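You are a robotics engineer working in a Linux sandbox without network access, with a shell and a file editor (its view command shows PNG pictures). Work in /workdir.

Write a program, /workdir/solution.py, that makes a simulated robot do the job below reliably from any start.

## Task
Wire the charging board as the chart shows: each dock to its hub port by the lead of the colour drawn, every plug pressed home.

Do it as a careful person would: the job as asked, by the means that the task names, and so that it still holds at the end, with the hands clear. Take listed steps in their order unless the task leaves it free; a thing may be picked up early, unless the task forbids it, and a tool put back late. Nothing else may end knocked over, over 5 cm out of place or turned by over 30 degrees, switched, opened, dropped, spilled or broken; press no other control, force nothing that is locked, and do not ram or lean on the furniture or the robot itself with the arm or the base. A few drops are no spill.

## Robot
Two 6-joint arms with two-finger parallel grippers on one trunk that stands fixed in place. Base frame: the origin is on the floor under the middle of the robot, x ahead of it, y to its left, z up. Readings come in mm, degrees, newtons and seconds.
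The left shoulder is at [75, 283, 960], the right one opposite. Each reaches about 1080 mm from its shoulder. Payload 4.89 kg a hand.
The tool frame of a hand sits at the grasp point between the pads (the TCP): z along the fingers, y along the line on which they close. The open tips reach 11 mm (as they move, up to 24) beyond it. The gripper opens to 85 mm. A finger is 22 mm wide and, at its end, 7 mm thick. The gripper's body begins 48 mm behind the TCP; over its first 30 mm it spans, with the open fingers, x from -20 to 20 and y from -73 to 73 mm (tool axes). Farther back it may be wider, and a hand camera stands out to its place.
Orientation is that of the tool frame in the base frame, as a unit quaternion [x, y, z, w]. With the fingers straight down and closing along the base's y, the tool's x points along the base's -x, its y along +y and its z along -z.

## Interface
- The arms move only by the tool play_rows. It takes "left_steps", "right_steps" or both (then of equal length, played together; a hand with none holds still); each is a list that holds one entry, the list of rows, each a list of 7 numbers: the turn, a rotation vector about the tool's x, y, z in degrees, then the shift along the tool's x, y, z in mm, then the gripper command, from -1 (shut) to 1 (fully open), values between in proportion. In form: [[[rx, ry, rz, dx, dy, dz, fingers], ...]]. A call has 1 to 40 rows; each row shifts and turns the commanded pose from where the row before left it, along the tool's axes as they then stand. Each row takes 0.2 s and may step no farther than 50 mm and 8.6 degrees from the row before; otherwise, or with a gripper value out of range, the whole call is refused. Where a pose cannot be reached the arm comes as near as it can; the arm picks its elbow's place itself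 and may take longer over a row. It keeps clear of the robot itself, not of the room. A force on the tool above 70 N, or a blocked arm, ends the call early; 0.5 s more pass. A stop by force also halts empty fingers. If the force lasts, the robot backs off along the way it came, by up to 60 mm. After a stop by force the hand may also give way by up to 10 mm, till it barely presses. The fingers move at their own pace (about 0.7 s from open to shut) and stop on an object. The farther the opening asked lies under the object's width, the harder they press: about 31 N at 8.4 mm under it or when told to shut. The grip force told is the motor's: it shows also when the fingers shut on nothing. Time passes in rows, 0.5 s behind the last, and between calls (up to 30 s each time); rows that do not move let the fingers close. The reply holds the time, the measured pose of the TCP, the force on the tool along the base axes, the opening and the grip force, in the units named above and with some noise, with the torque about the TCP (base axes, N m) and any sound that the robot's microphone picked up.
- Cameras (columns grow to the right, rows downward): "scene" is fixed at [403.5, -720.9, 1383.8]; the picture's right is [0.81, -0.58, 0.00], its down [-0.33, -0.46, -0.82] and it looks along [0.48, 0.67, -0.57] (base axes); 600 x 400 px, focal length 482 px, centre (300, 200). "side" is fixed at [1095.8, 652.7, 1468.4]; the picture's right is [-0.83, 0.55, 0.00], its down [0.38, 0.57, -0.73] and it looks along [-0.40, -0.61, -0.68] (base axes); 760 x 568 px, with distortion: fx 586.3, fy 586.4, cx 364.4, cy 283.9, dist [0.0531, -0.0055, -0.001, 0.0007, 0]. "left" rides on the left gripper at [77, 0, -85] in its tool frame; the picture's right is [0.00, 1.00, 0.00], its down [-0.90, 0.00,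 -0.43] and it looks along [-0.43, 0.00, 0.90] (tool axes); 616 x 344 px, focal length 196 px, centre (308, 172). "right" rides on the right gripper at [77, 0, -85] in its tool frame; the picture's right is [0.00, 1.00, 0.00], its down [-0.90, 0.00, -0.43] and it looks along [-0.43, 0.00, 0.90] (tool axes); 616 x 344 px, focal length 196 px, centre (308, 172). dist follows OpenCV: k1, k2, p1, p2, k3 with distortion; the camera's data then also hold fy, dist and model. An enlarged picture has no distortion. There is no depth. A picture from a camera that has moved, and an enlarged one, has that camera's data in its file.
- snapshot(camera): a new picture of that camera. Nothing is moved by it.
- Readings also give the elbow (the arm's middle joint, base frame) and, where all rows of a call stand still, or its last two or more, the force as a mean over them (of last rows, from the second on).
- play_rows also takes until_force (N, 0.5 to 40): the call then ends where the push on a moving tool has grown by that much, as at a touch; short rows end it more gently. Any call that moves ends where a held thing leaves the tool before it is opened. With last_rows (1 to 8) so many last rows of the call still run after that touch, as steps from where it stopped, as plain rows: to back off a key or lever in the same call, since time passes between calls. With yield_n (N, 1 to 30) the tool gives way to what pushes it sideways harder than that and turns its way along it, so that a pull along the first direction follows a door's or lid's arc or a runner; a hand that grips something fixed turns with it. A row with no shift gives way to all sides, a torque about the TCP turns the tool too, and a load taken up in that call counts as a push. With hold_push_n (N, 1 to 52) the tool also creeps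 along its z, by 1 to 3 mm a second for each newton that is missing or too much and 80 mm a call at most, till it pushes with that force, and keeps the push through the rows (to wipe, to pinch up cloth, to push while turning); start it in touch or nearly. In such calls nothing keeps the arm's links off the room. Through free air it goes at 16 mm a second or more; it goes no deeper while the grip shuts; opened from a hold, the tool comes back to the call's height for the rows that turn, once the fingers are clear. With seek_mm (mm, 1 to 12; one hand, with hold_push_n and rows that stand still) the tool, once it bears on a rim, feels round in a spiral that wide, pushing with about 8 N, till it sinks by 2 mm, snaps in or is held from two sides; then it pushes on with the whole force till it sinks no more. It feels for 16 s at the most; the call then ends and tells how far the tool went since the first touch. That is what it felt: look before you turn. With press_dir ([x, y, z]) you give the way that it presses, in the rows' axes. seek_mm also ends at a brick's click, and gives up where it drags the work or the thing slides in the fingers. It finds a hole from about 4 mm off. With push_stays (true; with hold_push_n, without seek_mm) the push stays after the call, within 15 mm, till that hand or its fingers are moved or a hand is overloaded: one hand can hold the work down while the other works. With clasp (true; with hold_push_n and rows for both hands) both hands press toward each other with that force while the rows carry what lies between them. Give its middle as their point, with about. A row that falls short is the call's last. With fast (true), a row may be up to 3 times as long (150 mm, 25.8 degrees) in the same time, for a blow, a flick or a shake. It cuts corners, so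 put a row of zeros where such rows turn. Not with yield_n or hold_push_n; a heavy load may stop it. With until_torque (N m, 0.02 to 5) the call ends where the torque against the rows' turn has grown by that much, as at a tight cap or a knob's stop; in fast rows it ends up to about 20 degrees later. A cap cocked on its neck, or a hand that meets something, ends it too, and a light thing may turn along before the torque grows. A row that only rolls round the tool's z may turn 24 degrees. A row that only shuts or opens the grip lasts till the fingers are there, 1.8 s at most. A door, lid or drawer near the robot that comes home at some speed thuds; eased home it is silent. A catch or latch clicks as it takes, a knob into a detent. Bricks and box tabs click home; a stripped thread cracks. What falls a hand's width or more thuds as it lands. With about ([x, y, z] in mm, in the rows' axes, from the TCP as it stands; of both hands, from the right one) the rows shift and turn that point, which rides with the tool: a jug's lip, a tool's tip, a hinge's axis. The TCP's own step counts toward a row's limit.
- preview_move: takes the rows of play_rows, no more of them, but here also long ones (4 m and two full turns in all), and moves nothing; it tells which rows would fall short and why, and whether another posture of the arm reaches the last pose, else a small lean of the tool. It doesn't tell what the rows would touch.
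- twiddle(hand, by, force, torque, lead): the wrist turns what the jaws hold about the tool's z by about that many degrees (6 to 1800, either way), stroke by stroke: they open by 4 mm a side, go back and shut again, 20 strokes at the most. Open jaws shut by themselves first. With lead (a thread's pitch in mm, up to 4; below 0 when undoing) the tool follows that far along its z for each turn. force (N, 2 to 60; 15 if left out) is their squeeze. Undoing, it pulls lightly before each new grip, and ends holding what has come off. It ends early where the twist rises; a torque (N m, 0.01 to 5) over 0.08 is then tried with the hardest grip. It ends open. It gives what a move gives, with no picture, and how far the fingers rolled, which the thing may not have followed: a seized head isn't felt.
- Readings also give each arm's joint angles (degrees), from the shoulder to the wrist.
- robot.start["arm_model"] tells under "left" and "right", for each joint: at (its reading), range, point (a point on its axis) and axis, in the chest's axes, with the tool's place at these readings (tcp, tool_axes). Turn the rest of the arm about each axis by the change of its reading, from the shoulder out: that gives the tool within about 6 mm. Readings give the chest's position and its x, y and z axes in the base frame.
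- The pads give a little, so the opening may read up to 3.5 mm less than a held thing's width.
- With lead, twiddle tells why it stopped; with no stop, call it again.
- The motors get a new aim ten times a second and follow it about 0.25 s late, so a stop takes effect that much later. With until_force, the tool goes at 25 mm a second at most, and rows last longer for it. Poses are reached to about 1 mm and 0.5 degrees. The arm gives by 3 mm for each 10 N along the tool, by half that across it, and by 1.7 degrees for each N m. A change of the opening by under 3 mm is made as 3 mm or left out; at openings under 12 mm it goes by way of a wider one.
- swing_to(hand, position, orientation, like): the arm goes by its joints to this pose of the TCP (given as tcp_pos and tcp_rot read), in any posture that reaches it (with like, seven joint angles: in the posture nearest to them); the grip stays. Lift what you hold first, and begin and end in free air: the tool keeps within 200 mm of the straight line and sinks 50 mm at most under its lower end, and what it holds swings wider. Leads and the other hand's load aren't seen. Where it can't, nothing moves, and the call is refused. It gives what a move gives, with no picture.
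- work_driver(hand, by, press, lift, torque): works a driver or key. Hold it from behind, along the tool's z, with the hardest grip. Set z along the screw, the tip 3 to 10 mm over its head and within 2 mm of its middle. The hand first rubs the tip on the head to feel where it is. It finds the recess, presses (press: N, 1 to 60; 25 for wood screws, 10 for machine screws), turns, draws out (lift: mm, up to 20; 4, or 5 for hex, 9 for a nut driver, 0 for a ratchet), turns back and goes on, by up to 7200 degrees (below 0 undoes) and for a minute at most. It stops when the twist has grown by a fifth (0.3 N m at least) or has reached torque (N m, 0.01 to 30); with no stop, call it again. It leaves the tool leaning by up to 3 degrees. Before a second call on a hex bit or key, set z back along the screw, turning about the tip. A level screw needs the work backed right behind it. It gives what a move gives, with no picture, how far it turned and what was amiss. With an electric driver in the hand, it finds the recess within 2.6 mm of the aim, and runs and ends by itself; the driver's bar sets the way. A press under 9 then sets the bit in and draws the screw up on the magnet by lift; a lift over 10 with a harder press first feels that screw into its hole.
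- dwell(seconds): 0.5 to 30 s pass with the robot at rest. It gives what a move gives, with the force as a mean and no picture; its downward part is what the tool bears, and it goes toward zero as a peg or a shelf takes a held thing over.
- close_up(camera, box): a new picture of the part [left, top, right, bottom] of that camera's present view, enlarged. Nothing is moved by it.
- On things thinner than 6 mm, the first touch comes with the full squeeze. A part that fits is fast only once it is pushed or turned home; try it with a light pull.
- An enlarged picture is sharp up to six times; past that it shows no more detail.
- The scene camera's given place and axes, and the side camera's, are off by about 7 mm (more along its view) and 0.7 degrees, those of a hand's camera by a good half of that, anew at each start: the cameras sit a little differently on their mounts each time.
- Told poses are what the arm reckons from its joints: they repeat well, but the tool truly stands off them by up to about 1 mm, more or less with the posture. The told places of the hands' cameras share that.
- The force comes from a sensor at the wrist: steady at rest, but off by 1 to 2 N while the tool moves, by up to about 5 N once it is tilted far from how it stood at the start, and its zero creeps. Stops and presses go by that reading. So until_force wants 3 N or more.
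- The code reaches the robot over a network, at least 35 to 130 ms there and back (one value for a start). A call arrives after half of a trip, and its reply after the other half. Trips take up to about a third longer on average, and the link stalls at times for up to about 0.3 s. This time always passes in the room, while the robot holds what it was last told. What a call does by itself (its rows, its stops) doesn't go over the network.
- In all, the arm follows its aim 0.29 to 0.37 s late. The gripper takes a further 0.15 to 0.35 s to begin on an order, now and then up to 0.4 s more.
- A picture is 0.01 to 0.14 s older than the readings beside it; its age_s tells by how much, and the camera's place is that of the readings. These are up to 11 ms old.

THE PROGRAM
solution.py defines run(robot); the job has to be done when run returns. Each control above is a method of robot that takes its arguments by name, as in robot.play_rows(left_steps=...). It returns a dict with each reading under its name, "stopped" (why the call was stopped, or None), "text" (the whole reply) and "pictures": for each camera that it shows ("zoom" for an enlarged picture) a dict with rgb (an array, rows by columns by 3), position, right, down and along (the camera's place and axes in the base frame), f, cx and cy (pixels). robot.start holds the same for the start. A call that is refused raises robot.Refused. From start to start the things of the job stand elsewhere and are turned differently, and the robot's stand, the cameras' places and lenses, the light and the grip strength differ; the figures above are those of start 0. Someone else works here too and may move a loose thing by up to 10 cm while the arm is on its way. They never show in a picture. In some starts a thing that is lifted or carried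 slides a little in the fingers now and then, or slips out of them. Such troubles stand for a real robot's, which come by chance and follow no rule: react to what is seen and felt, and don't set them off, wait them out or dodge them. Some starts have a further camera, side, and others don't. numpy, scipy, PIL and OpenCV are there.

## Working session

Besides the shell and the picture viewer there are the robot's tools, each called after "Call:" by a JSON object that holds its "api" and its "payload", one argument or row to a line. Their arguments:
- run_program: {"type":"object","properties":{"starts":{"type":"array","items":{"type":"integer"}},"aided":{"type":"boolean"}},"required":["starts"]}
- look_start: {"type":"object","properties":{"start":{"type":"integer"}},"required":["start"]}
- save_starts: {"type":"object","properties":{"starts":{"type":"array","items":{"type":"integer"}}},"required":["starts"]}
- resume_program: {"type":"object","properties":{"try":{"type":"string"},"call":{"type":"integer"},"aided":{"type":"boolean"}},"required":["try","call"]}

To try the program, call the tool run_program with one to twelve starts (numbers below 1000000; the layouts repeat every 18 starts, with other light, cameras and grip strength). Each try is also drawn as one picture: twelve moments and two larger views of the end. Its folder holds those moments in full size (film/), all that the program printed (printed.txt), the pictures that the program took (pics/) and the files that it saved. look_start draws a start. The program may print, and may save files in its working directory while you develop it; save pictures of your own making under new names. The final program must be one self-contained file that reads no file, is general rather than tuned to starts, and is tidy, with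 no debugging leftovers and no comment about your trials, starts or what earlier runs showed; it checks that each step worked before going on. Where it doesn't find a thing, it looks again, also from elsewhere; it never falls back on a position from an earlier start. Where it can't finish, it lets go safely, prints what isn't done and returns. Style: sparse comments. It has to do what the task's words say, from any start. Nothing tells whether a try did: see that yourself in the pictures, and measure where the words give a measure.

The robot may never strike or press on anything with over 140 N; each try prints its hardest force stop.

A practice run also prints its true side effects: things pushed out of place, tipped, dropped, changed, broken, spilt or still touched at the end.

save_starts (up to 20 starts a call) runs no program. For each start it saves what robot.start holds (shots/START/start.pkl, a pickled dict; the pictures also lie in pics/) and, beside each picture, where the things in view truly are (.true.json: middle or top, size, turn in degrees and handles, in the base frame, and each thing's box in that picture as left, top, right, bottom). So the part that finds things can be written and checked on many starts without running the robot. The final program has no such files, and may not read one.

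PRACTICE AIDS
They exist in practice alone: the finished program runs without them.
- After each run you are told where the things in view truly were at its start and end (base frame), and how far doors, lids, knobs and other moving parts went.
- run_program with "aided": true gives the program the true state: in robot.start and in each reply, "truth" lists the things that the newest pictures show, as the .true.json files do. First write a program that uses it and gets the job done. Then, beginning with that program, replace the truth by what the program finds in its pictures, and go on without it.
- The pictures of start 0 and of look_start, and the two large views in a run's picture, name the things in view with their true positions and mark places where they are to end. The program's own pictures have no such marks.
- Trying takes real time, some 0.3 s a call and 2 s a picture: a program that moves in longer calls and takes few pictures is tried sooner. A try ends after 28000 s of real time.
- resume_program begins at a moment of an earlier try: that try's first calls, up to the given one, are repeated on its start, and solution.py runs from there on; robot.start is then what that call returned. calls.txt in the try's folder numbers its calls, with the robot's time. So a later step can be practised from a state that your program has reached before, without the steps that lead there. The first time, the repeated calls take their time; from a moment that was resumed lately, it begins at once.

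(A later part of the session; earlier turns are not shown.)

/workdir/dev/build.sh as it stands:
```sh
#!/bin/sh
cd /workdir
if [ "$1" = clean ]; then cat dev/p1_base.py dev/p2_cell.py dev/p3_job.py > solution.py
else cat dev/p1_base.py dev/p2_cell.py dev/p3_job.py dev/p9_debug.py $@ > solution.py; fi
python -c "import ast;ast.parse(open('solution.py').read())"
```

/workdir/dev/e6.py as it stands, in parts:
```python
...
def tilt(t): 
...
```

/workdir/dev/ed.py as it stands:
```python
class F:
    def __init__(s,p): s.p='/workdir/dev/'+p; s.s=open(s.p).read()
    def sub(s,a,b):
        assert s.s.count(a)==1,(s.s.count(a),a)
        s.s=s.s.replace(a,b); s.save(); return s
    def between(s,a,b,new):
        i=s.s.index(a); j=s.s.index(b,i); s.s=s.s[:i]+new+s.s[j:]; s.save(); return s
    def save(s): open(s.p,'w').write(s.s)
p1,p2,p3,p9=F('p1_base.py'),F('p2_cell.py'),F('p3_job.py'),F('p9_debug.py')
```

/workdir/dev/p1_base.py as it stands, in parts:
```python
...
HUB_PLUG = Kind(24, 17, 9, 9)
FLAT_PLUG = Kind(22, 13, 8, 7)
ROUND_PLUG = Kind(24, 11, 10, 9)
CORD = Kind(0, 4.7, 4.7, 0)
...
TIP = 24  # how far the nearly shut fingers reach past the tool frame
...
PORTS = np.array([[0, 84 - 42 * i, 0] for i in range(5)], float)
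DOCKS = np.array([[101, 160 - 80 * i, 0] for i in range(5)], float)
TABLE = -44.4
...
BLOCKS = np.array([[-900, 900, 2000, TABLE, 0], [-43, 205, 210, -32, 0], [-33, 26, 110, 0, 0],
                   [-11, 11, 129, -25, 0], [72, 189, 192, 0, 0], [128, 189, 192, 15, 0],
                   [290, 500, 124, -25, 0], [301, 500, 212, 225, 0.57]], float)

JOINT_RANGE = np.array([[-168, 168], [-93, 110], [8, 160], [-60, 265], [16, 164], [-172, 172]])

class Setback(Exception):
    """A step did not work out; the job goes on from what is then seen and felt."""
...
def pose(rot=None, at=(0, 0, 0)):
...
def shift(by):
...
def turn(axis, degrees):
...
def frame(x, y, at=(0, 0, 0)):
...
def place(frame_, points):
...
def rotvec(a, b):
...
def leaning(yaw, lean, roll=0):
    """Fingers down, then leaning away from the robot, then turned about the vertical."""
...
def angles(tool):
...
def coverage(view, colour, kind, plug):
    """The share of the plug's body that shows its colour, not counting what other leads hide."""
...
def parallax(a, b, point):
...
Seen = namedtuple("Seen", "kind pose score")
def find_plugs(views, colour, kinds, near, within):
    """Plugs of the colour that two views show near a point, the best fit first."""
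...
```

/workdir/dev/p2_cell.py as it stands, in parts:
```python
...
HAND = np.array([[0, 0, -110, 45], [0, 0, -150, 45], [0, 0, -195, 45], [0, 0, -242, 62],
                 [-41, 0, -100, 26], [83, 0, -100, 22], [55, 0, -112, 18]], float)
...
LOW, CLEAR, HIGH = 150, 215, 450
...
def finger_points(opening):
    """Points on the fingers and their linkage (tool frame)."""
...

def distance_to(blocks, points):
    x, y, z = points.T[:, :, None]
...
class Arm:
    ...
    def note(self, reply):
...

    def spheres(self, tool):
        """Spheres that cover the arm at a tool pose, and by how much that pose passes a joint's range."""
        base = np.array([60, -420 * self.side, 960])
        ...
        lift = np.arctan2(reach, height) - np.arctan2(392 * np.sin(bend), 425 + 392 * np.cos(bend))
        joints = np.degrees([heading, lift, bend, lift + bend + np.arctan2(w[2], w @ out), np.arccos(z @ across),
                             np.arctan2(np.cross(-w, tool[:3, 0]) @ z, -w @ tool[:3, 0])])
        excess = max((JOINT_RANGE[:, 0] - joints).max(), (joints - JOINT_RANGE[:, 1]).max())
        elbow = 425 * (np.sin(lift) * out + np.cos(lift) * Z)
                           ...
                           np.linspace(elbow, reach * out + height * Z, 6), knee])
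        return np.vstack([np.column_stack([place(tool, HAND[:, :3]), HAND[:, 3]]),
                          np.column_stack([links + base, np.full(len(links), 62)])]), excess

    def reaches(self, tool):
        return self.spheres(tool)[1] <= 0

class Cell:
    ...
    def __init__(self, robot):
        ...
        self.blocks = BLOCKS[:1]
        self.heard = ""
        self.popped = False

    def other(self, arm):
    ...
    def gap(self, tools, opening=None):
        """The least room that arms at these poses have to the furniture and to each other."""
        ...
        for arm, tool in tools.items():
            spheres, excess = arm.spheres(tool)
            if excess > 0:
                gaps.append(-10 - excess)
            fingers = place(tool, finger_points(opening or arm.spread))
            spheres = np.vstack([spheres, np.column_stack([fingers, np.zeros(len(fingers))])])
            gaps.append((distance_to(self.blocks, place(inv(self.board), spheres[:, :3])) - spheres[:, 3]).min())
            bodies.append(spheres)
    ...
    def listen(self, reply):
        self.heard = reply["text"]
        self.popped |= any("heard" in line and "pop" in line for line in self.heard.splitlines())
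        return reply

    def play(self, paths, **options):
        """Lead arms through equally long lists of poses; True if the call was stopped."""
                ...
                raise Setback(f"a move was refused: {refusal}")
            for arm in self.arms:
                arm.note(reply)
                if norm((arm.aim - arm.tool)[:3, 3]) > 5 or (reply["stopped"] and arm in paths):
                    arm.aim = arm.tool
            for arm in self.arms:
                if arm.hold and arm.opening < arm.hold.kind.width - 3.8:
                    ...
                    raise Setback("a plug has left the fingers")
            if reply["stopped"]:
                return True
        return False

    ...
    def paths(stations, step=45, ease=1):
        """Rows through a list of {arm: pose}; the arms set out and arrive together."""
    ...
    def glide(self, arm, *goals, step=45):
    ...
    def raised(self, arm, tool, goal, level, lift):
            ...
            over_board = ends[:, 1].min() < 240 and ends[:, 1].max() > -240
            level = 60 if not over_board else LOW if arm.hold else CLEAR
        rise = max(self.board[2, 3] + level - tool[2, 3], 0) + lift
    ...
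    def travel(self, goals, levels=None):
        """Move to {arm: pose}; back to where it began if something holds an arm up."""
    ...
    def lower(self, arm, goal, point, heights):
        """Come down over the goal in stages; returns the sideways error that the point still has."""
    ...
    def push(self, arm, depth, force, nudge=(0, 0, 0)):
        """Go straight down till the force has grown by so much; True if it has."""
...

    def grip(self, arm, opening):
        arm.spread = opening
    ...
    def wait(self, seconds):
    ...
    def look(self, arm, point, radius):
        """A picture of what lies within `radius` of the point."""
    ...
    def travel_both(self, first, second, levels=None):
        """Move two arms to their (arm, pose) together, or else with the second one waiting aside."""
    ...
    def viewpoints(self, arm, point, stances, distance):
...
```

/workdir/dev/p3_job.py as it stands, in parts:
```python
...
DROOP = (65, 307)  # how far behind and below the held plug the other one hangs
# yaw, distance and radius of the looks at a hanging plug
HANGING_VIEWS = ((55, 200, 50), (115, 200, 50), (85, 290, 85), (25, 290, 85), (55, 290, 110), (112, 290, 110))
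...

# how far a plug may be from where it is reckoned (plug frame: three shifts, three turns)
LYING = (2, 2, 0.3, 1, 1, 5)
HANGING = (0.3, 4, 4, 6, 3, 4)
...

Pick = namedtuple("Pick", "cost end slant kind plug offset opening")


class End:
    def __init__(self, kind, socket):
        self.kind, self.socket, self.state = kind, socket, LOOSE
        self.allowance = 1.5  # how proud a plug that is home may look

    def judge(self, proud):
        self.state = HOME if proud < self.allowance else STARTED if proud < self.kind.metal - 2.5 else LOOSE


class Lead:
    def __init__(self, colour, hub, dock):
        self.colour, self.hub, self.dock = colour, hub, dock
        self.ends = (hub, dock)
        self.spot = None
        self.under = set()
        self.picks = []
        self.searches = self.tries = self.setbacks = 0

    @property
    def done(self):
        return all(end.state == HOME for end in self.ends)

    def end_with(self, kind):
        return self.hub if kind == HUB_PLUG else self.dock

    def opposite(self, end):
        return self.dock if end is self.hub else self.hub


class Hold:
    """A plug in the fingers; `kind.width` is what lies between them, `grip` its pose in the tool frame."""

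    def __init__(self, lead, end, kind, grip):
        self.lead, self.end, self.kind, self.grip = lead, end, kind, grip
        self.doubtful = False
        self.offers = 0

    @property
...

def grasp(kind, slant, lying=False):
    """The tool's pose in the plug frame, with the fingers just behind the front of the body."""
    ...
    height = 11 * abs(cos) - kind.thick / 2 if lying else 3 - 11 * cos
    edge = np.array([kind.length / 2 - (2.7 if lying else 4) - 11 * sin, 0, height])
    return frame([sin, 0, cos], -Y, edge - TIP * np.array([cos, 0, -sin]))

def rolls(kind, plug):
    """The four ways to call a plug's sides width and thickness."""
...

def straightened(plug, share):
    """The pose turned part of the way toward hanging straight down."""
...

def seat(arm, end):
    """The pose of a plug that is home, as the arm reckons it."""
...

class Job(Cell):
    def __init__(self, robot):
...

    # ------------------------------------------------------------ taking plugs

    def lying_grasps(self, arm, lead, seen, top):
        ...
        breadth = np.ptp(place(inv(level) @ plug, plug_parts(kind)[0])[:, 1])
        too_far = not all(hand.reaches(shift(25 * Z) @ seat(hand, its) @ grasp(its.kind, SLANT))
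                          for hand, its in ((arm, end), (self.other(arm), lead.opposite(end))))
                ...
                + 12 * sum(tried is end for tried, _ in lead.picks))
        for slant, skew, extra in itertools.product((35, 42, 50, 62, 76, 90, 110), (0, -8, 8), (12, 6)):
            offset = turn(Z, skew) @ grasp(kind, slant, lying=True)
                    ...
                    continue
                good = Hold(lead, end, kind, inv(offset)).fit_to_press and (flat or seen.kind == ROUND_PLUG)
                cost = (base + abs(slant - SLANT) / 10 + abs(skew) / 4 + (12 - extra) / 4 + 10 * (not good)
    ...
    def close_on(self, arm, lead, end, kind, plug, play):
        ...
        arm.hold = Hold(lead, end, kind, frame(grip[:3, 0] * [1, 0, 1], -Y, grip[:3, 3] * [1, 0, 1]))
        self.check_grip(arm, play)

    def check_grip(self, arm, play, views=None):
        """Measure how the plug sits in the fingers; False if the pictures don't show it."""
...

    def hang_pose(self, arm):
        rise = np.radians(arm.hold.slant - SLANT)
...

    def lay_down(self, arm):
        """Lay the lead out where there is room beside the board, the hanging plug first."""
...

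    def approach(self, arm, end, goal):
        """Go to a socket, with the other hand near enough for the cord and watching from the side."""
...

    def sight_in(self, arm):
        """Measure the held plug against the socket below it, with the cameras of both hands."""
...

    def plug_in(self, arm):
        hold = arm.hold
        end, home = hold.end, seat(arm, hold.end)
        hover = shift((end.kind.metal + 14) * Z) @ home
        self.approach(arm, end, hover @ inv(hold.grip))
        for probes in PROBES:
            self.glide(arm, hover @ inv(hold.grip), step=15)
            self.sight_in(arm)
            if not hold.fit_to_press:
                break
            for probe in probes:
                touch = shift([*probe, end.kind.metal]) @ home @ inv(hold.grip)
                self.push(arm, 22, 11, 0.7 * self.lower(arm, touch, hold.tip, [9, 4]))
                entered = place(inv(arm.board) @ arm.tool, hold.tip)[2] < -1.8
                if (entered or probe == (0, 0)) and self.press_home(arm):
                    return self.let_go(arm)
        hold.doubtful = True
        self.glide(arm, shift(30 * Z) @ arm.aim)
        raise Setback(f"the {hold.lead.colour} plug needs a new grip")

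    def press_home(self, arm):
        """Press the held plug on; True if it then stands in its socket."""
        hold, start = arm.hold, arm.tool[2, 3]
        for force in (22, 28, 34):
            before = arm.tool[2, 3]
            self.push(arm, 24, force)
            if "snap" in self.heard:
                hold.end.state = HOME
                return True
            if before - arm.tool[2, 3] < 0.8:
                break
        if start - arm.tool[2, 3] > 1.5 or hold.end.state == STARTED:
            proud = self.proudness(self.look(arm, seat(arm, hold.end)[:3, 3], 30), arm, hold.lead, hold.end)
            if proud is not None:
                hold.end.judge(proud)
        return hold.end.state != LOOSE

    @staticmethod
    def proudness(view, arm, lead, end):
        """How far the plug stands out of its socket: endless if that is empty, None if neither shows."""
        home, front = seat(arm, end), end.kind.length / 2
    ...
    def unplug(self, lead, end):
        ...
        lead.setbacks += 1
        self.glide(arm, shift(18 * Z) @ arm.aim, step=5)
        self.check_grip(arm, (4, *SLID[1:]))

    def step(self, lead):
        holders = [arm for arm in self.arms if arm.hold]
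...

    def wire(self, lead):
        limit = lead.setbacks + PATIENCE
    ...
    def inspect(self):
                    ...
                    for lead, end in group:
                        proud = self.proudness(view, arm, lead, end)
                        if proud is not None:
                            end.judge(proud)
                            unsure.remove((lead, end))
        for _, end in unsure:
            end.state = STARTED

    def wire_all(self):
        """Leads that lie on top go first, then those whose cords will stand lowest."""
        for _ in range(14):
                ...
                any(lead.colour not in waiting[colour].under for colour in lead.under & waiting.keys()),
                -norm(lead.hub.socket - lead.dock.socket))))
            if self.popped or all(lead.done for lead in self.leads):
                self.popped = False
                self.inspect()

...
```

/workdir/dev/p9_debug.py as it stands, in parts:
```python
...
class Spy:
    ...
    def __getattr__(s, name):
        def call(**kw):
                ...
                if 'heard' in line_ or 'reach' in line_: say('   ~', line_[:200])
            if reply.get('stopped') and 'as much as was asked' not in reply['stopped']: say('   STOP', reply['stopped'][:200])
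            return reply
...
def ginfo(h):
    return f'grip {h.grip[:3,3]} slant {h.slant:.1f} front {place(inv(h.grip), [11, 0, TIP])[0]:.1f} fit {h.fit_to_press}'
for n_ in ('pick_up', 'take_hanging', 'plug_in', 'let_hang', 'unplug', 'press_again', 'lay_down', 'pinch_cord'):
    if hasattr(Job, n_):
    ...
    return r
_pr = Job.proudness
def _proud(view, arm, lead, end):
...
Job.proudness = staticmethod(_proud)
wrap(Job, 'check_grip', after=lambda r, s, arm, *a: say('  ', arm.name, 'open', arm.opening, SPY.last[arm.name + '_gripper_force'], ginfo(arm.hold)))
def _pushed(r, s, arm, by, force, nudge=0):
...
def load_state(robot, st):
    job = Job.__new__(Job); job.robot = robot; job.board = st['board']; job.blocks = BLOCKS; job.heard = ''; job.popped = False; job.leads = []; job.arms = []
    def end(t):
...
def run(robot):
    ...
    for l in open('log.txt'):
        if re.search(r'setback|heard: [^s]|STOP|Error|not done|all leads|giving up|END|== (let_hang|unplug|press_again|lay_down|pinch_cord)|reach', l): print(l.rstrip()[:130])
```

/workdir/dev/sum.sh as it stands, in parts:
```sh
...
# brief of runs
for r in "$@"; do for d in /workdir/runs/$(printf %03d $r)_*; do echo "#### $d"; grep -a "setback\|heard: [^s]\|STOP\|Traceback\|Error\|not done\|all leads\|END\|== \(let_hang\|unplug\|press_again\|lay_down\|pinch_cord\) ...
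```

View /workdir/v/m.png

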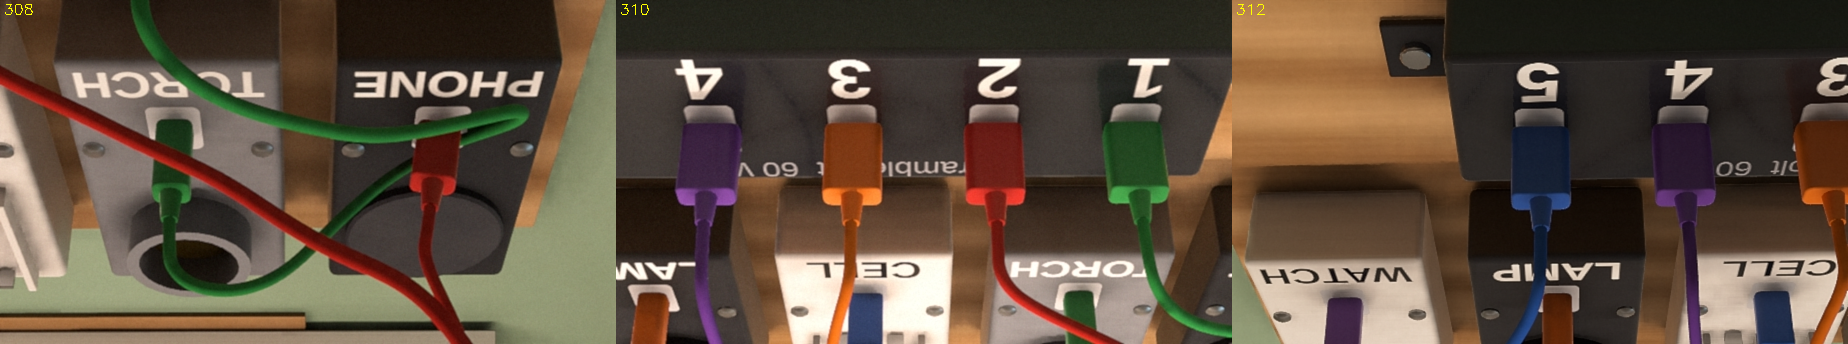

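View /workdir/runs/025_start33/film.png

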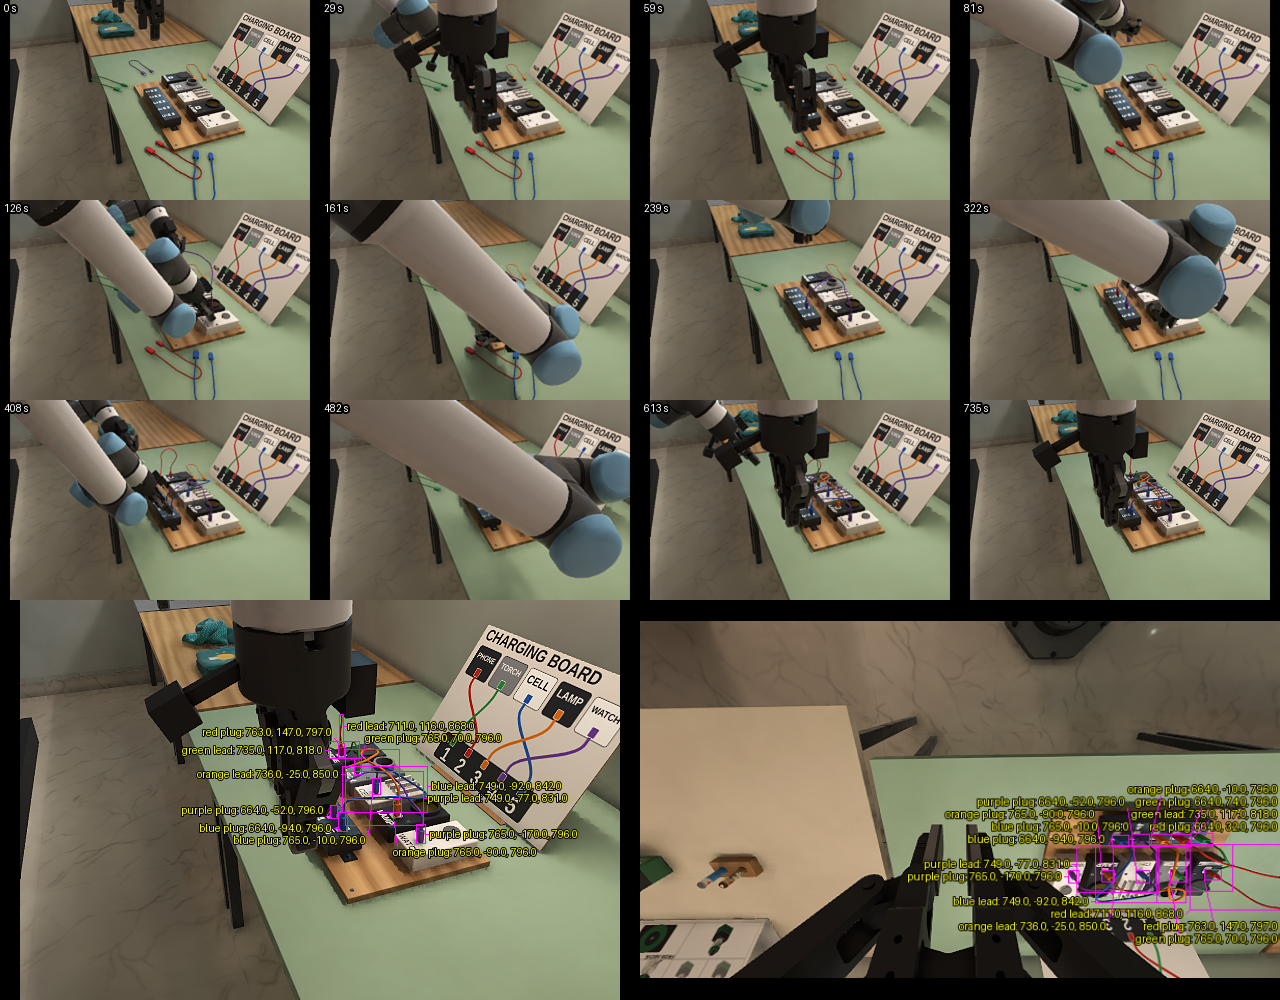

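```bash
cd /workdir && mkdir -p dev/old25 && cp dev/p[1239]_*.py dev/old25/ && cat > dev/e40.py <<'EOF'
exec(open('/workdir/dev/ed.py').read())
p1.sub("JOINT_RANGE = np.array([[-168, 168], [-93, 110], [8, 160], [-60, 265], [16, 164], [-172, 172]])",
       "JOINT_RANGE = np.array([[-168, 168], [-93, 110], [8, 157], [-60, 255], [16, 145], [-172, 172]])")
p2.sub("""        joints = np.degrees([heading, lift, bend, lift + bend + np.arctan2(w[2], w @ out), np.arccos(z @ across),
                             np.arctan2(np.cross(-w, tool[:3, 0]) @ z, -w @ tool[:3, 0])])
""","""        joints = np.degrees([heading, lift, bend, lift + bend + np.arctan2(w[2], w @ out),
                             np.arccos(self.side * z @ across), np.arctan2(-w @ tool[:3, 1], -w @ tool[:3, 0])])
""")
p2.sub("""def distance_to(""", '''def hand_spheres(tool, opening):
    fingers = finger_points(opening)
    spheres = np.vstack([HAND, np.column_stack([fingers, np.zeros(len(fingers))])])
    return np.column_stack([place(tool, spheres[:, :3]), spheres[:, 3]])


def distance_to(''')
p2.sub('''    def spheres(self, tool):
        """Spheres that cover the arm at''','''    def links(self, tool):
        """Spheres that cover the arm at''')
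p2.sub("""        return np.vstack([np.column_stack([place(tool, HAND[:, :3]), HAND[:, 3]]),
                          np.column_stack([links + base, np.full(len(links), 62)])]), excess
""","""        return np.column_stack([links + base, np.full(len(links), 62)]), excess
""")
p2.sub("return self.spheres(tool)[1] <= 0","return self.links(tool)[1] <= 0")
p2.sub("""            spheres, excess = arm.spheres(tool)
""","""            links, excess = arm.links(tool)
""")
p2.sub("""            fingers = place(tool, finger_points(opening or arm.spread))
            spheres = np.vstack([spheres, np.column_stack([fingers, np.zeros(len(fingers))])])
""","""            spheres = np.vstack([links, hand_spheres(tool, opening or arm.spread)])
""")
p2.sub("""        self.heard = ""
        self.popped = False
""","""        self.sounds = set()
""")
p2.sub("""        self.heard = reply["text"]
        self.popped |= any("heard" in line and "pop" in line for line in self.heard.splitlines())
""","""        for line in reply["text"].splitlines():
            self.sounds |= {sound for sound in ("snap", "pop") if "heard" in line and sound in line}
""")
p2.sub("""            for arm in self.arms:
                arm.note(reply)
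                if norm((arm.aim - arm.tool)[:3, 3]) > 5 or (reply["stopped"] and arm in paths):
                    arm.aim = arm.tool
""","""            stopped = bool(reply["stopped"])
            for arm in self.arms:
                arm.note(reply)
                astray = norm((arm.aim - arm.tool)[:3, 3]) > 5
                stopped |= astray and "out of reach" in reply["text"]
                if astray or (reply["stopped"] and arm in paths):
                    arm.aim = arm.tool
""")
p2.sub("""            if reply["stopped"]:
                return True
""","""            if stopped:
                return True
""")
p2.sub("level = 60 if not over_board else LOW if arm.hold else CLEAR",
       "level = 60 if not over_board else LOW if arm.hold and not self.other(arm).hold else CLEAR")
p2.sub("""    def grip(self, arm, opening):""", '''    def seek(self, arm, width):
        """Feel round for a hole under the tool."""
        self.play({arm: [arm.aim] * 2}, hold_push_n=12, seek_mm=width, press_dir=(-arm.aim[2, :3]).tolist())
        arm.aim = arm.tool

    def grip(self, arm, opening):''')

p3.between("# yaw, distance and radius of the looks", "\n# how far a plug may be", '''ARCH = 170  # how high over the hub the wired cords stand
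# yaw, distance and radius of the looks at a hanging plug
HANGING_VIEWS = ((85, 200, 50), (25, 200, 50), (55, 290, 85), (115, 290, 85), (85, 330, 170), (25, 330, 170))
''')
p3.sub('''Pick = namedtuple("Pick", "cost end slant kind plug offset opening")
''','''Pick = namedtuple("Pick", "cost end slant kind plug offset opening")
Stance = namedtuple("Stance", "cost yaw watch")
''')
p3.between("class End:", "class Lead:", '''class End:
    def __init__(self, kind, socket):
        self.kind, self.socket, self.state = kind, socket, LOOSE
        self.doubts = 0

    def sides(self, yaw):
        """What a hand at the socket, turned so far, has between its fingers."""
        return edgewise(self.kind) if yaw else self.kind

    def judge(self, proud, tilt):
        """A plug that has been put in anew may look a little worse before it is doubted again."""
        if max(proud / 1.5, tilt / 4.5) > 1 + 0.6 * self.doubts:
            self.state = STARTED if proud < self.kind.metal - 2.5 else LOOSE
            self.doubts += 1


''')
p3.sub("""        self.doubtful = False
        self.offers = 0
""","""        self.doubtful = self.askew = False
        self.offers = 0
""")
p3.between("""    @property
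    def fit_to_press""", "def grasp(", '''    @property
    def overhang(self):
        """How far the fingers reach past the front of the body."""
        return place(inv(self.grip), [11, 0, TIP])[0] - self.kind.length / 2

    @property
    def fit_to_start(self):
        return (not self.doubtful and not self.askew and self.kind not in (CORD, edgewise(HUB_PLUG))
                and 10 < self.slant < 53 and self.overhang < self.kind.metal - 5)

    @property
    def fit_to_press(self):
        rear = place(self.grip, [5 - self.kind.length / 2, 0, 0])
        return (self.fit_to_start and 16 < self.slant and (self.slant < 46 or self.kind == HUB_PLUG)
                and self.overhang < -0.5 and rear[2] < TIP + 1 and abs(rear[0]) < 12)


''')
p3.sub("(2.7 if lying else 4)","3.8")
p3.between("def rolls(", "def straightened", '''def edgewise(kind):
    return kind._replace(width=kind.thick, thick=kind.width)


def rolls(kind, plug):
    """The four ways to call a plug's sides width and thickness."""
    return [(edgewise(kind) if roll % 180 else kind, plug @ turn(X, roll)) for roll in (0, 180, 90, 270)]


''')
p3.between("def seat(", "class Job", '''def seat(arm, end, yaw=0):
    """The pose of a plug that is home, as the arm reckons it."""
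    return arm.board @ shift(end.socket + end.kind.length / 2 * Z) @ turn(Z, yaw) @ frame(-Z, -Y)


''')
p3.sub("""    # ------------------------------------------------------------ taking plugs
""",'''    # ------------------------------------------------------------ where the hands stand at a socket

    def crowding(self, tool):
        """How far a hand at this pose comes into the room of the cords that are wired."""
        spheres = hand_spheres(inv(self.board) @ tool, 20)
        total = 0
        for lead in self.leads:
            if all(end.state != LOOSE for end in lead.ends):
                line = np.linspace(lead.hub.socket, lead.dock.socket, 15)
                beside = norm(spheres[:, None, :2] - line[:, :2], axis=2).min(1)
                total += max((spheres[:, 3] + np.minimum(50 - beside, ARCH - spheres[:, 2])).max(), 0)
        return total

    def stance(self, arm, end, kind=None, grip=None):
        """The best yaw for a hand at a socket, from ahead or from its own side, and a pose for the other to watch."""
        other, point = self.other(arm), place(self.board, end.socket + 20 * Z)
        sights = (68, 58, 80) if end.kind == HUB_PLUG else (80, 100, 70, 110, 55, 125)
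        options = [Stance(200, 0, None)]
        for yaw in (0,) if end.kind == HUB_PLUG else (0, 90 * arm.side):
            tool = seat(arm, end, yaw) @ (grasp(end.kind, SLANT) if grip is None else inv(grip))
            hover = shift(25 * Z) @ tool
            if (kind in (None, end.sides(yaw)) or end.kind == ROUND_PLUG) and arm.reaches(hover):
                cost, room = self.crowding(tool) + abs(yaw) / 9, min(self.gap({arm: hover}, 20), 15) - 1
                for (rank, sight), lean in itertools.product(enumerate(sights), (50, 40, 30)):
                    options += [Stance(cost + self.crowding(watch) / 2 + 2 * rank + (50 - lean) / 2, yaw, watch)
                                for watch in self.viewpoints(other, point, [(yaw + sight * other.side, lean)], 325)
                                if self.gap({arm: hover, other: watch}, 20) > room]
        return min(options, key=lambda option: option.cost)

    def share_cost(self, arm, lead, end, kind=None):
        """How awkward it is if this arm puts this end in, and the other arm the other."""
        return self.stance(arm, end, kind).cost + self.stance(self.other(arm), lead.opposite(end)).cost

    def approach(self, arm, goal, stance):
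        """Go to a socket, with the other hand near enough for the cord and watching from the side."""
        other = self.other(arm)
        if stance.watch is None:
            raise Setback("no room for both hands")
        if not other.hold:
            other.spread = 15
        self.travel_both((arm, goal), (other, stance.watch))

    # ------------------------------------------------------------ taking plugs
''')
p3.between("        too_far = not all(", "        for slant, skew, extra", '''        base = (3 * (end is lead.dock) + self.share_cost(arm, lead, end, kind) / 3 + 40 * max(0.75 - seen.score, 0)
                + 12 * sum(tried is end for tried, _ in lead.picks))
''')
p3.sub("inv(offset)).fit_to_press and","inv(offset)).fit_to_start and")
p3.sub("""        self.check_grip(arm, play)

    def check_grip""","""        arm.hold.askew = abs(measured - kind.width) > 1 and end.kind != ROUND_PLUG
        self.check_grip(arm, play)

    def check_grip""")
p3.between("    def hang_pose(", "    def lay_down(", '''    def hang_pose(self, arm, yaw=90):
        rise = np.radians(arm.hold.slant - SLANT)
        back = shift([-DROOP[0] * np.cos(rise), 0, DROOP[1] + 30 * np.sin(rise)])
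        return (shift(self.handover) @ turn(Z, -yaw * arm.side) @ back @ leaning(0, SLANT - 90)
                @ shift(-arm.hold.grip[:3, 3]))

    def sight_hanging(self, holder):
        """Hold the lead up, each time turned another way, and look at its loose plug from one side after another."""
        hold, taker, views = holder.hold, self.other(holder), []
        lead, kind = hold.lead, hold.lead.opposite(hold.end).kind
        yaw = (90, 120, 150)[hold.offers]
        hold.offers += 1
        hang = next(filter(holder.reaches, [self.hang_pose(holder, yaw)]), self.hang_pose(holder))
        for yaw, distance, radius in HANGING_VIEWS:
            stances = [(yaw * taker.side, lean) for lean in (54, 44, 34)]
            for tool in self.viewpoints(taker, self.handover, stances, distance)[:1]:
                if views:
                    self.travel({taker: tool}, {taker: LOW})
                else:
                    self.travel_both((holder, hang), (taker, tool), {holder: HIGH})
                    self.wait(8)
                view = self.look(taker, self.handover, radius)
                plugs = [seen for earlier in views if parallax(earlier.eye, view.eye, self.handover) > 26
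                         for seen in find_plugs([earlier, view], lead.colour, [kind], self.handover, 200)]
                if plugs:
                    return max(plugs, key=lambda seen: seen.score)
                views.append(view)
        raise Setback(f"the loose {lead.colour} plug is not in sight")

    def hanging_grasps(self, holder, end, seen):
        """The ways to take a hanging plug, with the hand more or less following its tilt."""
        taker = self.other(holder)
        most = min(25 / max(np.degrees(np.arccos(-seen.pose[2, 0])), 1), 1)
        for kind, plug in rolls(seen.kind, seen.pose):
            stance = self.stance(taker, end, kind)
            for upright in (0, most / 2, most):
                goal = straightened(plug, upright) @ grasp(kind, SLANT)
                way = (goal, straightened(plug, upright) @ shift([-20, 0, 70]) @ grasp(kind, SLANT))
                yaw, lean, roll = angles(goal) * [taker.side, 1, 1]
                if (stance.watch is not None and -45 < yaw < 135 and abs(roll) < 60
                        and all(self.gap({holder: holder.aim, taker: tool}) > 10 for tool in way)):
                    yield (stance.cost + self.crowding(goal) + 60 * upright + abs(yaw - 80) / 10
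                           + max(abs(yaw - 45) - 60, 0) + max(abs(roll) - 25, 0)), kind, plug, upright

    def take_hanging(self, holder):
        lead, taker = holder.hold.lead, self.other(holder)
        end = lead.opposite(holder.hold.end)
        lead.spot = self.handover - (OFFER - TABLE) * Z
        taker.spread = end.kind.width + 26
        options = list(self.hanging_grasps(holder, end, self.sight_hanging(holder)))
        if not options:
            raise Setback(f"the loose {lead.colour} plug hangs the wrong way round")
        _, kind, plug, upright = min(options, key=lambda option: option[0])
        offset = grasp(kind, SLANT)
        self.travel({taker: straightened(plug, upright) @ shift([-20, 0, 70]) @ offset}, {taker: LOW})
        self.glide(taker, straightened(plug, upright) @ shift([-20, 0, 25]) @ offset, step=20)
        plug = self.confirm(taker, lead, kind, plug, HANGING)
        self.glide(taker, straightened(plug, upright) @ offset, step=12)
        self.close_on(taker, lead, end, kind, plug, LEVELLED)

    def let_go(self, arm):
        width, arm.hold = arm.hold.kind.width, None
        self.grip(arm, width + 13)
        self.glide(arm, arm.aim @ shift(-90 * Z), step=30)

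    def holding_at(self, arm, outward, up, yaw, lean):
        """The pose that has the held plug beside or above the place of handover."""
        return (shift(self.handover + [0, -outward * arm.side, up]) @ leaning(yaw * arm.side, lean)
                @ shift(-arm.hold.grip[:3, 3]))

    def go_abreast(self):
        """From side by side the hands can go anywhere without winding the cord round themselves."""
        self.travel({arm: self.holding_at(arm, 95, 40, 45, SLANT) for arm in self.arms})

    def let_hang(self, arm):
        """Give up a grip so that the plug hangs from the other hand."""
        keeper = self.other(arm)
        if keeper.aim[2, 3] < arm.aim[2, 3] + 200:
            self.go_abreast()
            lean = np.clip(arm.hold.slant, SLANT, 60)
            lowest = self.holding_at(arm, 0, 25 + abs(arm.hold.slant - lean) / 3, 60, lean)
            self.travel({keeper: self.hang_pose(keeper), arm: lowest})
        self.let_go(arm)

''')
p3.between("    def approach(self, arm, end, goal):", "    def sight_in", "")
p3.between("    def plug_in(", "    def wire(self", '''    def plug_in(self, arm):
        hold = arm.hold
        end, stance = hold.end, self.stance(arm, hold.end, hold.kind, hold.grip)
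        home = seat(arm, end, stance.yaw)
        hover = shift((end.kind.metal + 14) * Z) @ home
        hold.doubtful = stance.watch is None
        if self.other(arm).hold:
            self.go_abreast()
        self.approach(arm, hover @ inv(hold.grip), stance)
        for width in (3, 4, 5):
            self.sight_in(arm)
            if not arm.hold.fit_to_start:
                break
            if self.start_plug(arm, home, width) and self.press_home(arm, stance.yaw):
                end.state = HOME
                return self.let_go(arm)
            self.glide(arm, shift(10 * Z) @ arm.aim, hover @ inv(arm.hold.grip), step=8)
        arm.hold.doubtful = True
        raise Setback(f"the {hold.lead.colour} plug needs a new grip")

    def start_plug(self, arm, home, width):
        """Put the tip gently into the socket, feeling for it if it lands on the rim; True if it is in."""
        def entered():
            return place(inv(arm.board) @ arm.tool, hold.tip)[2] < -2.4

        hold = arm.hold
        self.sounds.discard("snap")
        touch = shift(hold.kind.metal * Z) @ home @ inv(hold.grip)
        self.push(arm, 22, 11, 0.7 * self.lower(arm, touch, hold.tip, [9, 4]))
        if not entered():
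            self.seek(arm, width)
        return entered()

    def regrip(self, arm):
        """Take a better hold of a plug whose tip is in its socket."""
        hold, arm.hold = arm.hold, None
        plug = arm.tool @ hold.grip
        self.grip(arm, hold.kind.width + 7)
        self.glide(arm, plug @ grasp(hold.kind, SLANT), step=5)
        self.close_on(arm, hold.lead, hold.end, hold.kind, plug, SLID)

    def press_home(self, arm, yaw):
        """Press the plug on; True if it is then heard or seen to be home."""
        if not arm.hold.fit_to_press:
            self.regrip(arm)
        for force in (22, 28):
            before = arm.tool[2, 3]
            self.push(arm, 24, force)
            if "snap" in self.sounds:
                return True
            if before - arm.tool[2, 3] < 0.8:
                break
        lead, end = arm.hold.lead, arm.hold.end
        seen = self.standing(self.look(arm, seat(arm, end)[:3, 3], 30), arm, lead, end, yaw)
        return seen is not None and seen[0] < 0.8 and seen[1] < 3

    @staticmethod
    def standing(view, arm, lead, end, yaw=0):
        """How far a plug stands out of its socket (endless if that is empty) and leans; None if neither shows."""
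        home, front, kind = seat(arm, end, yaw), end.kind.length / 2, end.sides(yaw)
        plug, score = refit([view], lead.colour, kind, home, STANDING, arm.tool if arm.hold else None, front)
        if score > 0.35 and coverage(view, lead.colour, kind, plug) > 0.7:
            return front - place(inv(home) @ plug, front * X)[0], abs(rotvec(home, plug)[2])
        return (np.inf, 0) if find_socket(view, arm.board, end.socket, end.kind, 3)[1] > 0.85 else None

    def unplug(self, lead, end):
        """Take a plug out again, to put it in anew or so that the other end can be taken hanging."""
        arm = min((arm for arm in self.arms if not arm.hold), key=lambda arm: self.share_cost(arm, lead, end))
        stance = self.stance(arm, end)
        kind, home = end.sides(stance.yaw), seat(arm, end, stance.yaw)
        arm.spread = kind.width + 13
        self.approach(arm, home @ grasp(kind, SLANT) @ shift(-35 * Z), stance)
        proud, _ = self.standing(self.look(arm, home[:3, 3], 32), arm, lead, end, stance.yaw) or (0, 0)
        end.state = LOOSE
        if proud > kind.metal:
            raise Setback(f"the {lead.colour} plug is not in its socket")
        plug = shift(max(proud, 0) * Z) @ home
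        self.glide(arm, plug @ grasp(kind, SLANT), step=12)
        self.close_on(arm, lead, end, kind, plug, SLID)
        lead.setbacks += 1
        self.glide(arm, shift(18 * Z) @ arm.aim, step=5)
        self.check_grip(arm, (4, *SLID[1:]))

    def step(self, lead):
        holders = [arm for arm in self.arms if arm.hold]
        poor = [arm for arm in holders if not arm.hold.fit_to_start]
        started = [end for end in lead.ends if end.state == STARTED]
        home = [end for end in lead.ends if end.state == HOME]
        if len(holders) == 2 and poor:
            self.let_hang(poor[0])
        elif len(holders) == 2:
            self.plug_in(next(arm for arm in holders if arm.hold.end is lead.dock))
        elif started:
            self.unplug(lead, started[0])
        elif home and holders and not poor:
            self.plug_in(holders[0])
        elif home:
            self.unplug(lead, home[0])
        elif holders and holders[0].hold.offers < 3:
            self.take_hanging(holders[0])
        elif holders:
            self.lay_down(holders[0])
        else:
            self.pick_up(lead)

''')
p3.sub("""                        proud = self.proudness(view, arm, lead, end)
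                        if proud is not None:
                            end.judge(proud)
                            unsure.remove((lead, end))
        for _, end in unsure:
            end.state = STARTED
""","""                        seen = self.standing(view, arm, lead, end)
                        if seen is not None:
                            end.judge(*seen)
                            unsure.remove((lead, end))
        for _, end in unsure:
            if "pop" in self.sounds:
                end.judge(2, 0)
        self.sounds.clear()
""")
p3.sub("""Leads that lie on top go first, then those whose cords will stand lowest.""","""Leads that lie on top go first, then those for the inner docks, so that the hands can work from outside.""")
p3.sub("""                -norm(lead.hub.socket - lead.dock.socket))))
            if self.popped or all(lead.done for lead in self.leads):
                self.popped = False
""","""                abs(lead.dock.socket[1]))))
            if "pop" in self.sounds or all(lead.done for lead in self.leads):
""")
p3.sub("""        self.glide(arm, shift(18 * Z) @ arm.aim, step=5)
        self.check_grip(arm, (4, *SLID[1:]))
""","""        self.glide(arm, shift(18 * Z) @ arm.aim, step=5)
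        self.sounds.discard("pop")
        self.check_grip(arm, (4, *SLID[1:]))
""")

p9.sub("front {place(inv(h.grip), [11, 0, TIP])[0]:.1f} fit {h.fit_to_press}","over {h.overhang:.1f} fit {int(h.fit_to_start)}{int(h.fit_to_press)}")
p9.sub("'unplug', 'press_again', 'lay_down', 'pinch_cord'):","'unplug', 'regrip', 'seek', 'lay_down', 'pinch_cord'):")
p9.between("_pr = Job.proudness","wrap(Job, 'check_grip'",'''_pr = Job.standing
def _proud(view, arm, lead, end, yaw=0):
    r = _pr(view, arm, lead, end, yaw); say('  proud', lead.colour, end.socket, r and np.array(r)); return r
Job.standing = staticmethod(_proud)
wrap(Job, 'approach', before=lambda s, arm, goal, st: say('  stance', arm.name, 'cost %.0f yaw' % st.cost, st.yaw, 'watch', st.watch is not None and angles(st.watch)))
_hg = Job.hanging_grasps
def _hanging(s, holder, end, seen):
    r = list(_hg(s, holder, end, seen))
    say('  options', [(round(c), k.width, round(u, 2), angles(straightened(p, u) @ grasp(k, SLANT)).round().tolist()) for c, k, p, u in sorted(r, key=lambda o: o[0])[:4]]); return r
Job.hanging_grasps = _hanging
wrap(Job, 'seek', after=lambda r, s, arm, w: say('  sought', w, 'tip', place(inv(arm.board) @ arm.tool, arm.hold.tip) - arm.hold.end.socket))
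''')
p9.sub("job.heard = ''; job.popped = False;","job.sounds = set();")
p9.sub("(let_hang|unplug|press_again|lay_down|pinch_cord)","(let_hang|unplug|regrip|lay_down|pinch_cord)")
p9.sub("if reply.get('stopped') and 'as much as was asked' not in reply['stopped']: say('   STOP', reply['stopped'][:200])",
       "if reply.get('stopped') and 'as much as was asked' not in reply['stopped']: say('   felt' if 'seek_mm' in kw else '   STOP', reply['stopped'][:200])")
EOF
python dev/e40.py && sed -i 's/press_again/regrip/' dev/sum.sh && dev/build.sh && python - <<'EOF'
import numpy as np
from scipy.spatial.transform import Rotation as R
for i in range(3):
    T=R.random().as_matrix(); z=T[:,2]; w=np.cross(z,[0,1,0]); w/=np.linalg.norm(w)
    print(np.arctan2(np.cross(-w,T[:,0])@z,-w@T[:,0]), np.arctan2(-w@T[:,1],-w@T[:,0]))
EOF
```

```text
-1.3492914211726799 1.3492914211726796
2.5097181650423073 -2.5097181650423073
-0.44884499679698436 0.4488449967969845
```

```bash
cd /workdir && sed -i 's/np.arctan2(-w @ tool\[:3, 1\], -w @ tool\[:3, 0\])/np.arctan2(w @ tool[:3, 1], -w @ tool[:3, 0])/' dev/p2_cell.py && cat > dev/t40.py <<'EOF'
exec(open('/workdir/dev/h.py').read())
class R: pass
B=pickle.load(open('/workdir/dev/boards.pkl','rb'))
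class Dry(Job):
    def play(s,paths,**o):
        for a,p in paths.items(): a.aim=a.tool=p[-1]
        return False
CH={'blue':(4,2,FLAT_PLUG),'green':(0,1,ROUND_PLUG),'orange':(2,3,ROUND_PLUG),'red':(1,0,FLAT_PLUG),'purple':(3,4,FLAT_PLUG)}
from multiprocessing import Pool
def one(i):
    r=R(); r.start=pickle.load(open(f'shots/{i}/start.pkl','rb'))
    J=Dry(r); J.blocks=BLOCKS; J.board=B[i]; out=[]; t0=time.process_time()
    J.leads=[Lead(col,End(HUB_PLUG,PORTS[p]),End(k,DOCKS[d])) for col,(p,d,k) in CH.items()]
    for a in J.arms: a.board=J.board
    for lead in J.leads:
      holder=J.arms[0] if lead.colour in('red','blue') else J.arms[1]; taker=J.other(holder)
      txt=f'  {lead.colour:7s}'
      for e in lead.ends:
            o=lead.opposite(e)
            for a in J.arms: a.hold=None; a.spread=0
            txt+=f' | {"hub " if e is lead.hub else "dock"} {J.share_cost(holder,lead,e,e.kind):4.0f}'
            holder.hold=Hold(lead,e,e.kind,inv(grasp(e.kind,35,True)))
            txt+=' '+''.join(str(int(holder.reaches(J.hang_pose(holder,y)))) for y in (60,90,120,150))
            holder.aim=holder.tool=J.hang_pose(holder)
            seen=Seen(o.kind,shift(J.handover)@turn(Z,90)@frame(-Z,-Y),1)
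            opts=list(J.hanging_grasps(holder,o,seen))
            if not opts: txt+=' NOOPT'; continue
            _,kind,plug,u=min(opts,key=lambda x:x[0])
            taker.aim=taker.tool=plug@grasp(kind,35); taker.hold=Hold(lead,o,kind,inv(grasp(kind,35)))
            txt+=f' w{kind.width:2d} t{angles(taker.aim)[0]:4.0f}'
            stage='abreast'
            try:
                J.go_abreast()
                da=next(a for a in J.arms if a.hold.end is lead.dock); ha=J.other(da)
                st=J.stance(da,lead.dock,da.hold.kind,da.hold.grip)
                txt+=f' d{st.yaw:4d} c{st.cost:3.0f} w'+(str(angles(st.watch)[:2].round().astype(int)) if st.watch is not None else 'NONE')
                stage='dock'; J.approach(da,shift(22*Z)@seat(da,lead.dock,st.yaw)@inv(da.hold.grip),st)
                save=[(a,a.aim,a.hold) for a in J.arms]
                for g in J.arms:
                    stage='hang '+g.name; J.let_hang(g)
                    for a,t,h in save: a.aim=a.tool=t; a.hold=h; a.spread=0
                da.aim=da.tool=seat(da,lead.dock,st.yaw)@inv(da.hold.grip); lead.dock.state=HOME; J.let_go(da)
                st=J.stance(ha,lead.hub,ha.hold.kind,ha.hold.grip)
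                txt+=f' c{st.cost:3.0f}'
                stage='hub'; J.approach(ha,shift(22*Z)@seat(ha,lead.hub)@inv(ha.hold.grip),st)
            except Setback as ex: txt+=f' FAIL {stage}'
            lead.dock.state=LOOSE
      for a in J.arms: a.hold=None
      lead.dock.state=lead.hub.state=HOME
      out.append(txt)
    return i,out,time.process_time()-t0
with Pool(2) as P:
    for i,out,t in P.map(one,[int(a) for a in sys.argv[1:]]): print(i,B[i][:2,3],'%.0fs'%t); print('\n'.join(out))
EOF
python dev/t40.py 0 2 6 11
```

```text
0 [755.63  -9.04] 13s
  blue    | hub     0 0110 w13 t -90 d   0 c  0 w[80 50] c  0 | dock    0 0110 w17 t -90 d   0 c  0 w[-80  50] c  0
  green   | hub    22 0110 w11 t  90 d   0 c 20 w[-80  50] c  2 | dock   10 0110 w17 t  90 d -90 c 10 w[-10  50] c  0
  orange  | hub    53 0110 w11 t  90 d  90 c 22 w[10 50] c 18 | dock  110 0110 w17 t  90 d   0 c 85 w[80 50] c 31
  red     | hub    94 0110 w 8 t  -0 d -90 c 10 w[-10  50] c 63 | dock  124 0110 w17 t -90 d   0 c 40 w[-80  50] c 84
  purple  | hub   110 0110 w 8 t  -0 d  90 c 10 w[10 50] c 80 | dock  140 0110 w17 t  90 d   0 c 40 w[80 50] c100
2 [713.7   45.98] 13s
  blue    | hub     0 0110 w13 t -90 d   0 c  0 w[80 50] c  0 | dock    0 0110 w17 t -90 d   0 c  0 w[-80  50] c  0
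  green   | hub    22 0110 w11 t  90 d   0 c 20 w[-80  50] c  2 | dock   10 0110 w17 t  90 d -90 c 10 w[-10  50] c  0
  orange  | hub    53 0110 w11 t  90 d  90 c 22 w[10 50] c 18 | dock  110 0110 w17 t  90 d   0 c 85 w[80 50] c 31
  red     | hub    94 0110 w 8 t  -0 d -90 c 10 w[-10  50] c 63 | dock  124 0110 w17 t -90 d   0 c 40 w[-80  50] c 84
  purple  | hub   110 0110 w 8 t  -0 d  90 c 10 w[10 50] c 80 | dock  140 0110 w17 t  90 d   0 c 40 w[80 50] c100
6 [721.48 -62.19] 13s
  blue    | hub     0 0110 w13 t -90 d   0 c  0 w[80 50] c  0 | dock    0 0110 w17 t -90 d   0 c  0 w[-80  50] c  0
  green   | hub    22 0110 w11 t  90 d   0 c 20 w[-80  50] c  2 | dock   10 0110 w17 t  90 d -90 c 10 w[-10  50] c  0
  orange  | hub    53 0110 w11 t  90 d  90 c 22 w[10 50] c 18 | dock  110 0110 w17 t  90 d   0 c 85 w[80 50] c 31
  red     | hub    94 0110 w 8 t  -0 d -90 c 10 w[-10  50] c 63 | dock  124 0110 w17 t -90 d   0 c 40 w[-80  50] c 84
  purple  | hub   110 0110 w 8 t  -0 d  90 c 10 w[10 50] c 80 | dock  140 0110 w17 t  90 d   0 c 40 w[80 50] c100
11 [ 713.1  -105.15] 13s
  blue    | hub     0 0110 w13 t -90 d   0 c  0 w[80 50] c  0 | dock    0 0110 w17 t -90 d   0 c  0 w[-80  50] c  0
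  green   | hub    22 0110 w11 t  90 d   0 c 20 w[-80  50] c  2 | dock   10 0110 w17 t  90 d -90 c 10 w[-10  50] c  0
  orange  | hub    53 0110 w11 t  90 d  90 c 22 w[10 50] c 18 | dock  110 0110 w17 t  90 d   0 c 85 w[80 50] c 31
  red     | hub    94 0110 w 8 t  -0 d -90 c 10 w[-10  50] c 63 | dock  124 0110 w17 t -90 d   0 c 40 w[-80  50] c 84
  purple  | hub   110 0110 w 8 t  -0 d  90 c 10 w[10 50] c 80 | dock  300 0110 w17 t  90 d   0 c 40 w[80 50] c100
```

```bash
cd /workdir && cat > dev/x_film.py <<'EOF'
def _wide(r, s, arm):
    s.robot.snapshot(camera=s.other(arm).name)
wrap(Job, 'sight_in', after=_wide)
wrap(Job, 'plug_in', after=_wide)
wrap(Job, 'go_abreast', after=lambda r, s: s.robot.close_up(camera='scene', box=[100, 0, 500, 267]))
EOF
dev/build.sh dev/x_film.py
```

```text
(no output)
```

Call:
{"api": "run_program", "payload": {
  "starts": [33]
}}

```text
start 33: the program ran to its end; ended at 591 s after 267 calls; force stops 0; side effects: none; picture: runs/028_start33/film.png
truly, at the start (base frame, mm): red lead middle [617.0, -270.0, 742.0]; red plug middle [557.0, -193.0, 744.0], turned 26.0 degrees; red plug middle [595.0, -175.0, 744.0], turned 26.0 degrees; green lead middle [515.0, 293.0, 742.0]; green plug middle [551.0, 202.0, 744.0], turned -146.0 degrees; green plug middle [586.0, 225.0, 745.0], turned -146.0 degrees; blue lead middle [648.0, -352.0, 743.0]; blue plug middle [673.0, -258.0, 745.0], turned -29.0 degrees; blue plug middle [710.0, -279.0, 744.0], turned -25.0 degrees; orange lead middle [928.0, 256.0, 742.0]; orange plug middle [889.0, 166.0, 744.0], turned 169.0 degrees; orange plug middle [931.0, 158.0, 745.0], turned 169.0 degrees; purple lead middle [698.0, 401.0, 742.0]; purple plug middle [696.0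, 304.0, 744.0], turned -169.0 degrees; purple plug middle [737.0, 313.0, 744.0], turned -169.0 degrees
truly, at the end (base frame, mm): red lead middle [700.0, 83.0, 827.0]; red plug middle [664.0, 32.0, 796.0], turned 90.0 degrees; red plug middle [765.0, 150.0, 796.0], turned 90.0 degrees; green lead middle [715.0, 66.0, 882.0]; green plug middle [664.0, 74.0, 796.0], turned -90.0 degrees; green plug middle [765.0, 70.0, 796.0], turned 0.0 degrees; blue lead middle [748.0, -94.0, 830.0]; blue plug middle [664.0, -94.0, 796.0], turned 90.0 degrees; blue plug middle [765.0, -10.0, 796.0], turned -91.0 degrees; orange lead middle [735.0, -24.0, 844.0]; orange plug middle [664.0, -10.0, 796.0], turned -89.0 degrees; orange plug middle [765.0, -90.0, 796.0], turned 90.0 degrees; purple lead middle [709.0, -99.0, 833.0]; purple plug middle [664.0, -52.0, 796.0], turned 90.0 degrees; purple plug middle [765.0, -170.0, 796.0], turned 90.0 degrees
all leads are home
[267 591s] END pics 106 cpu 32
```

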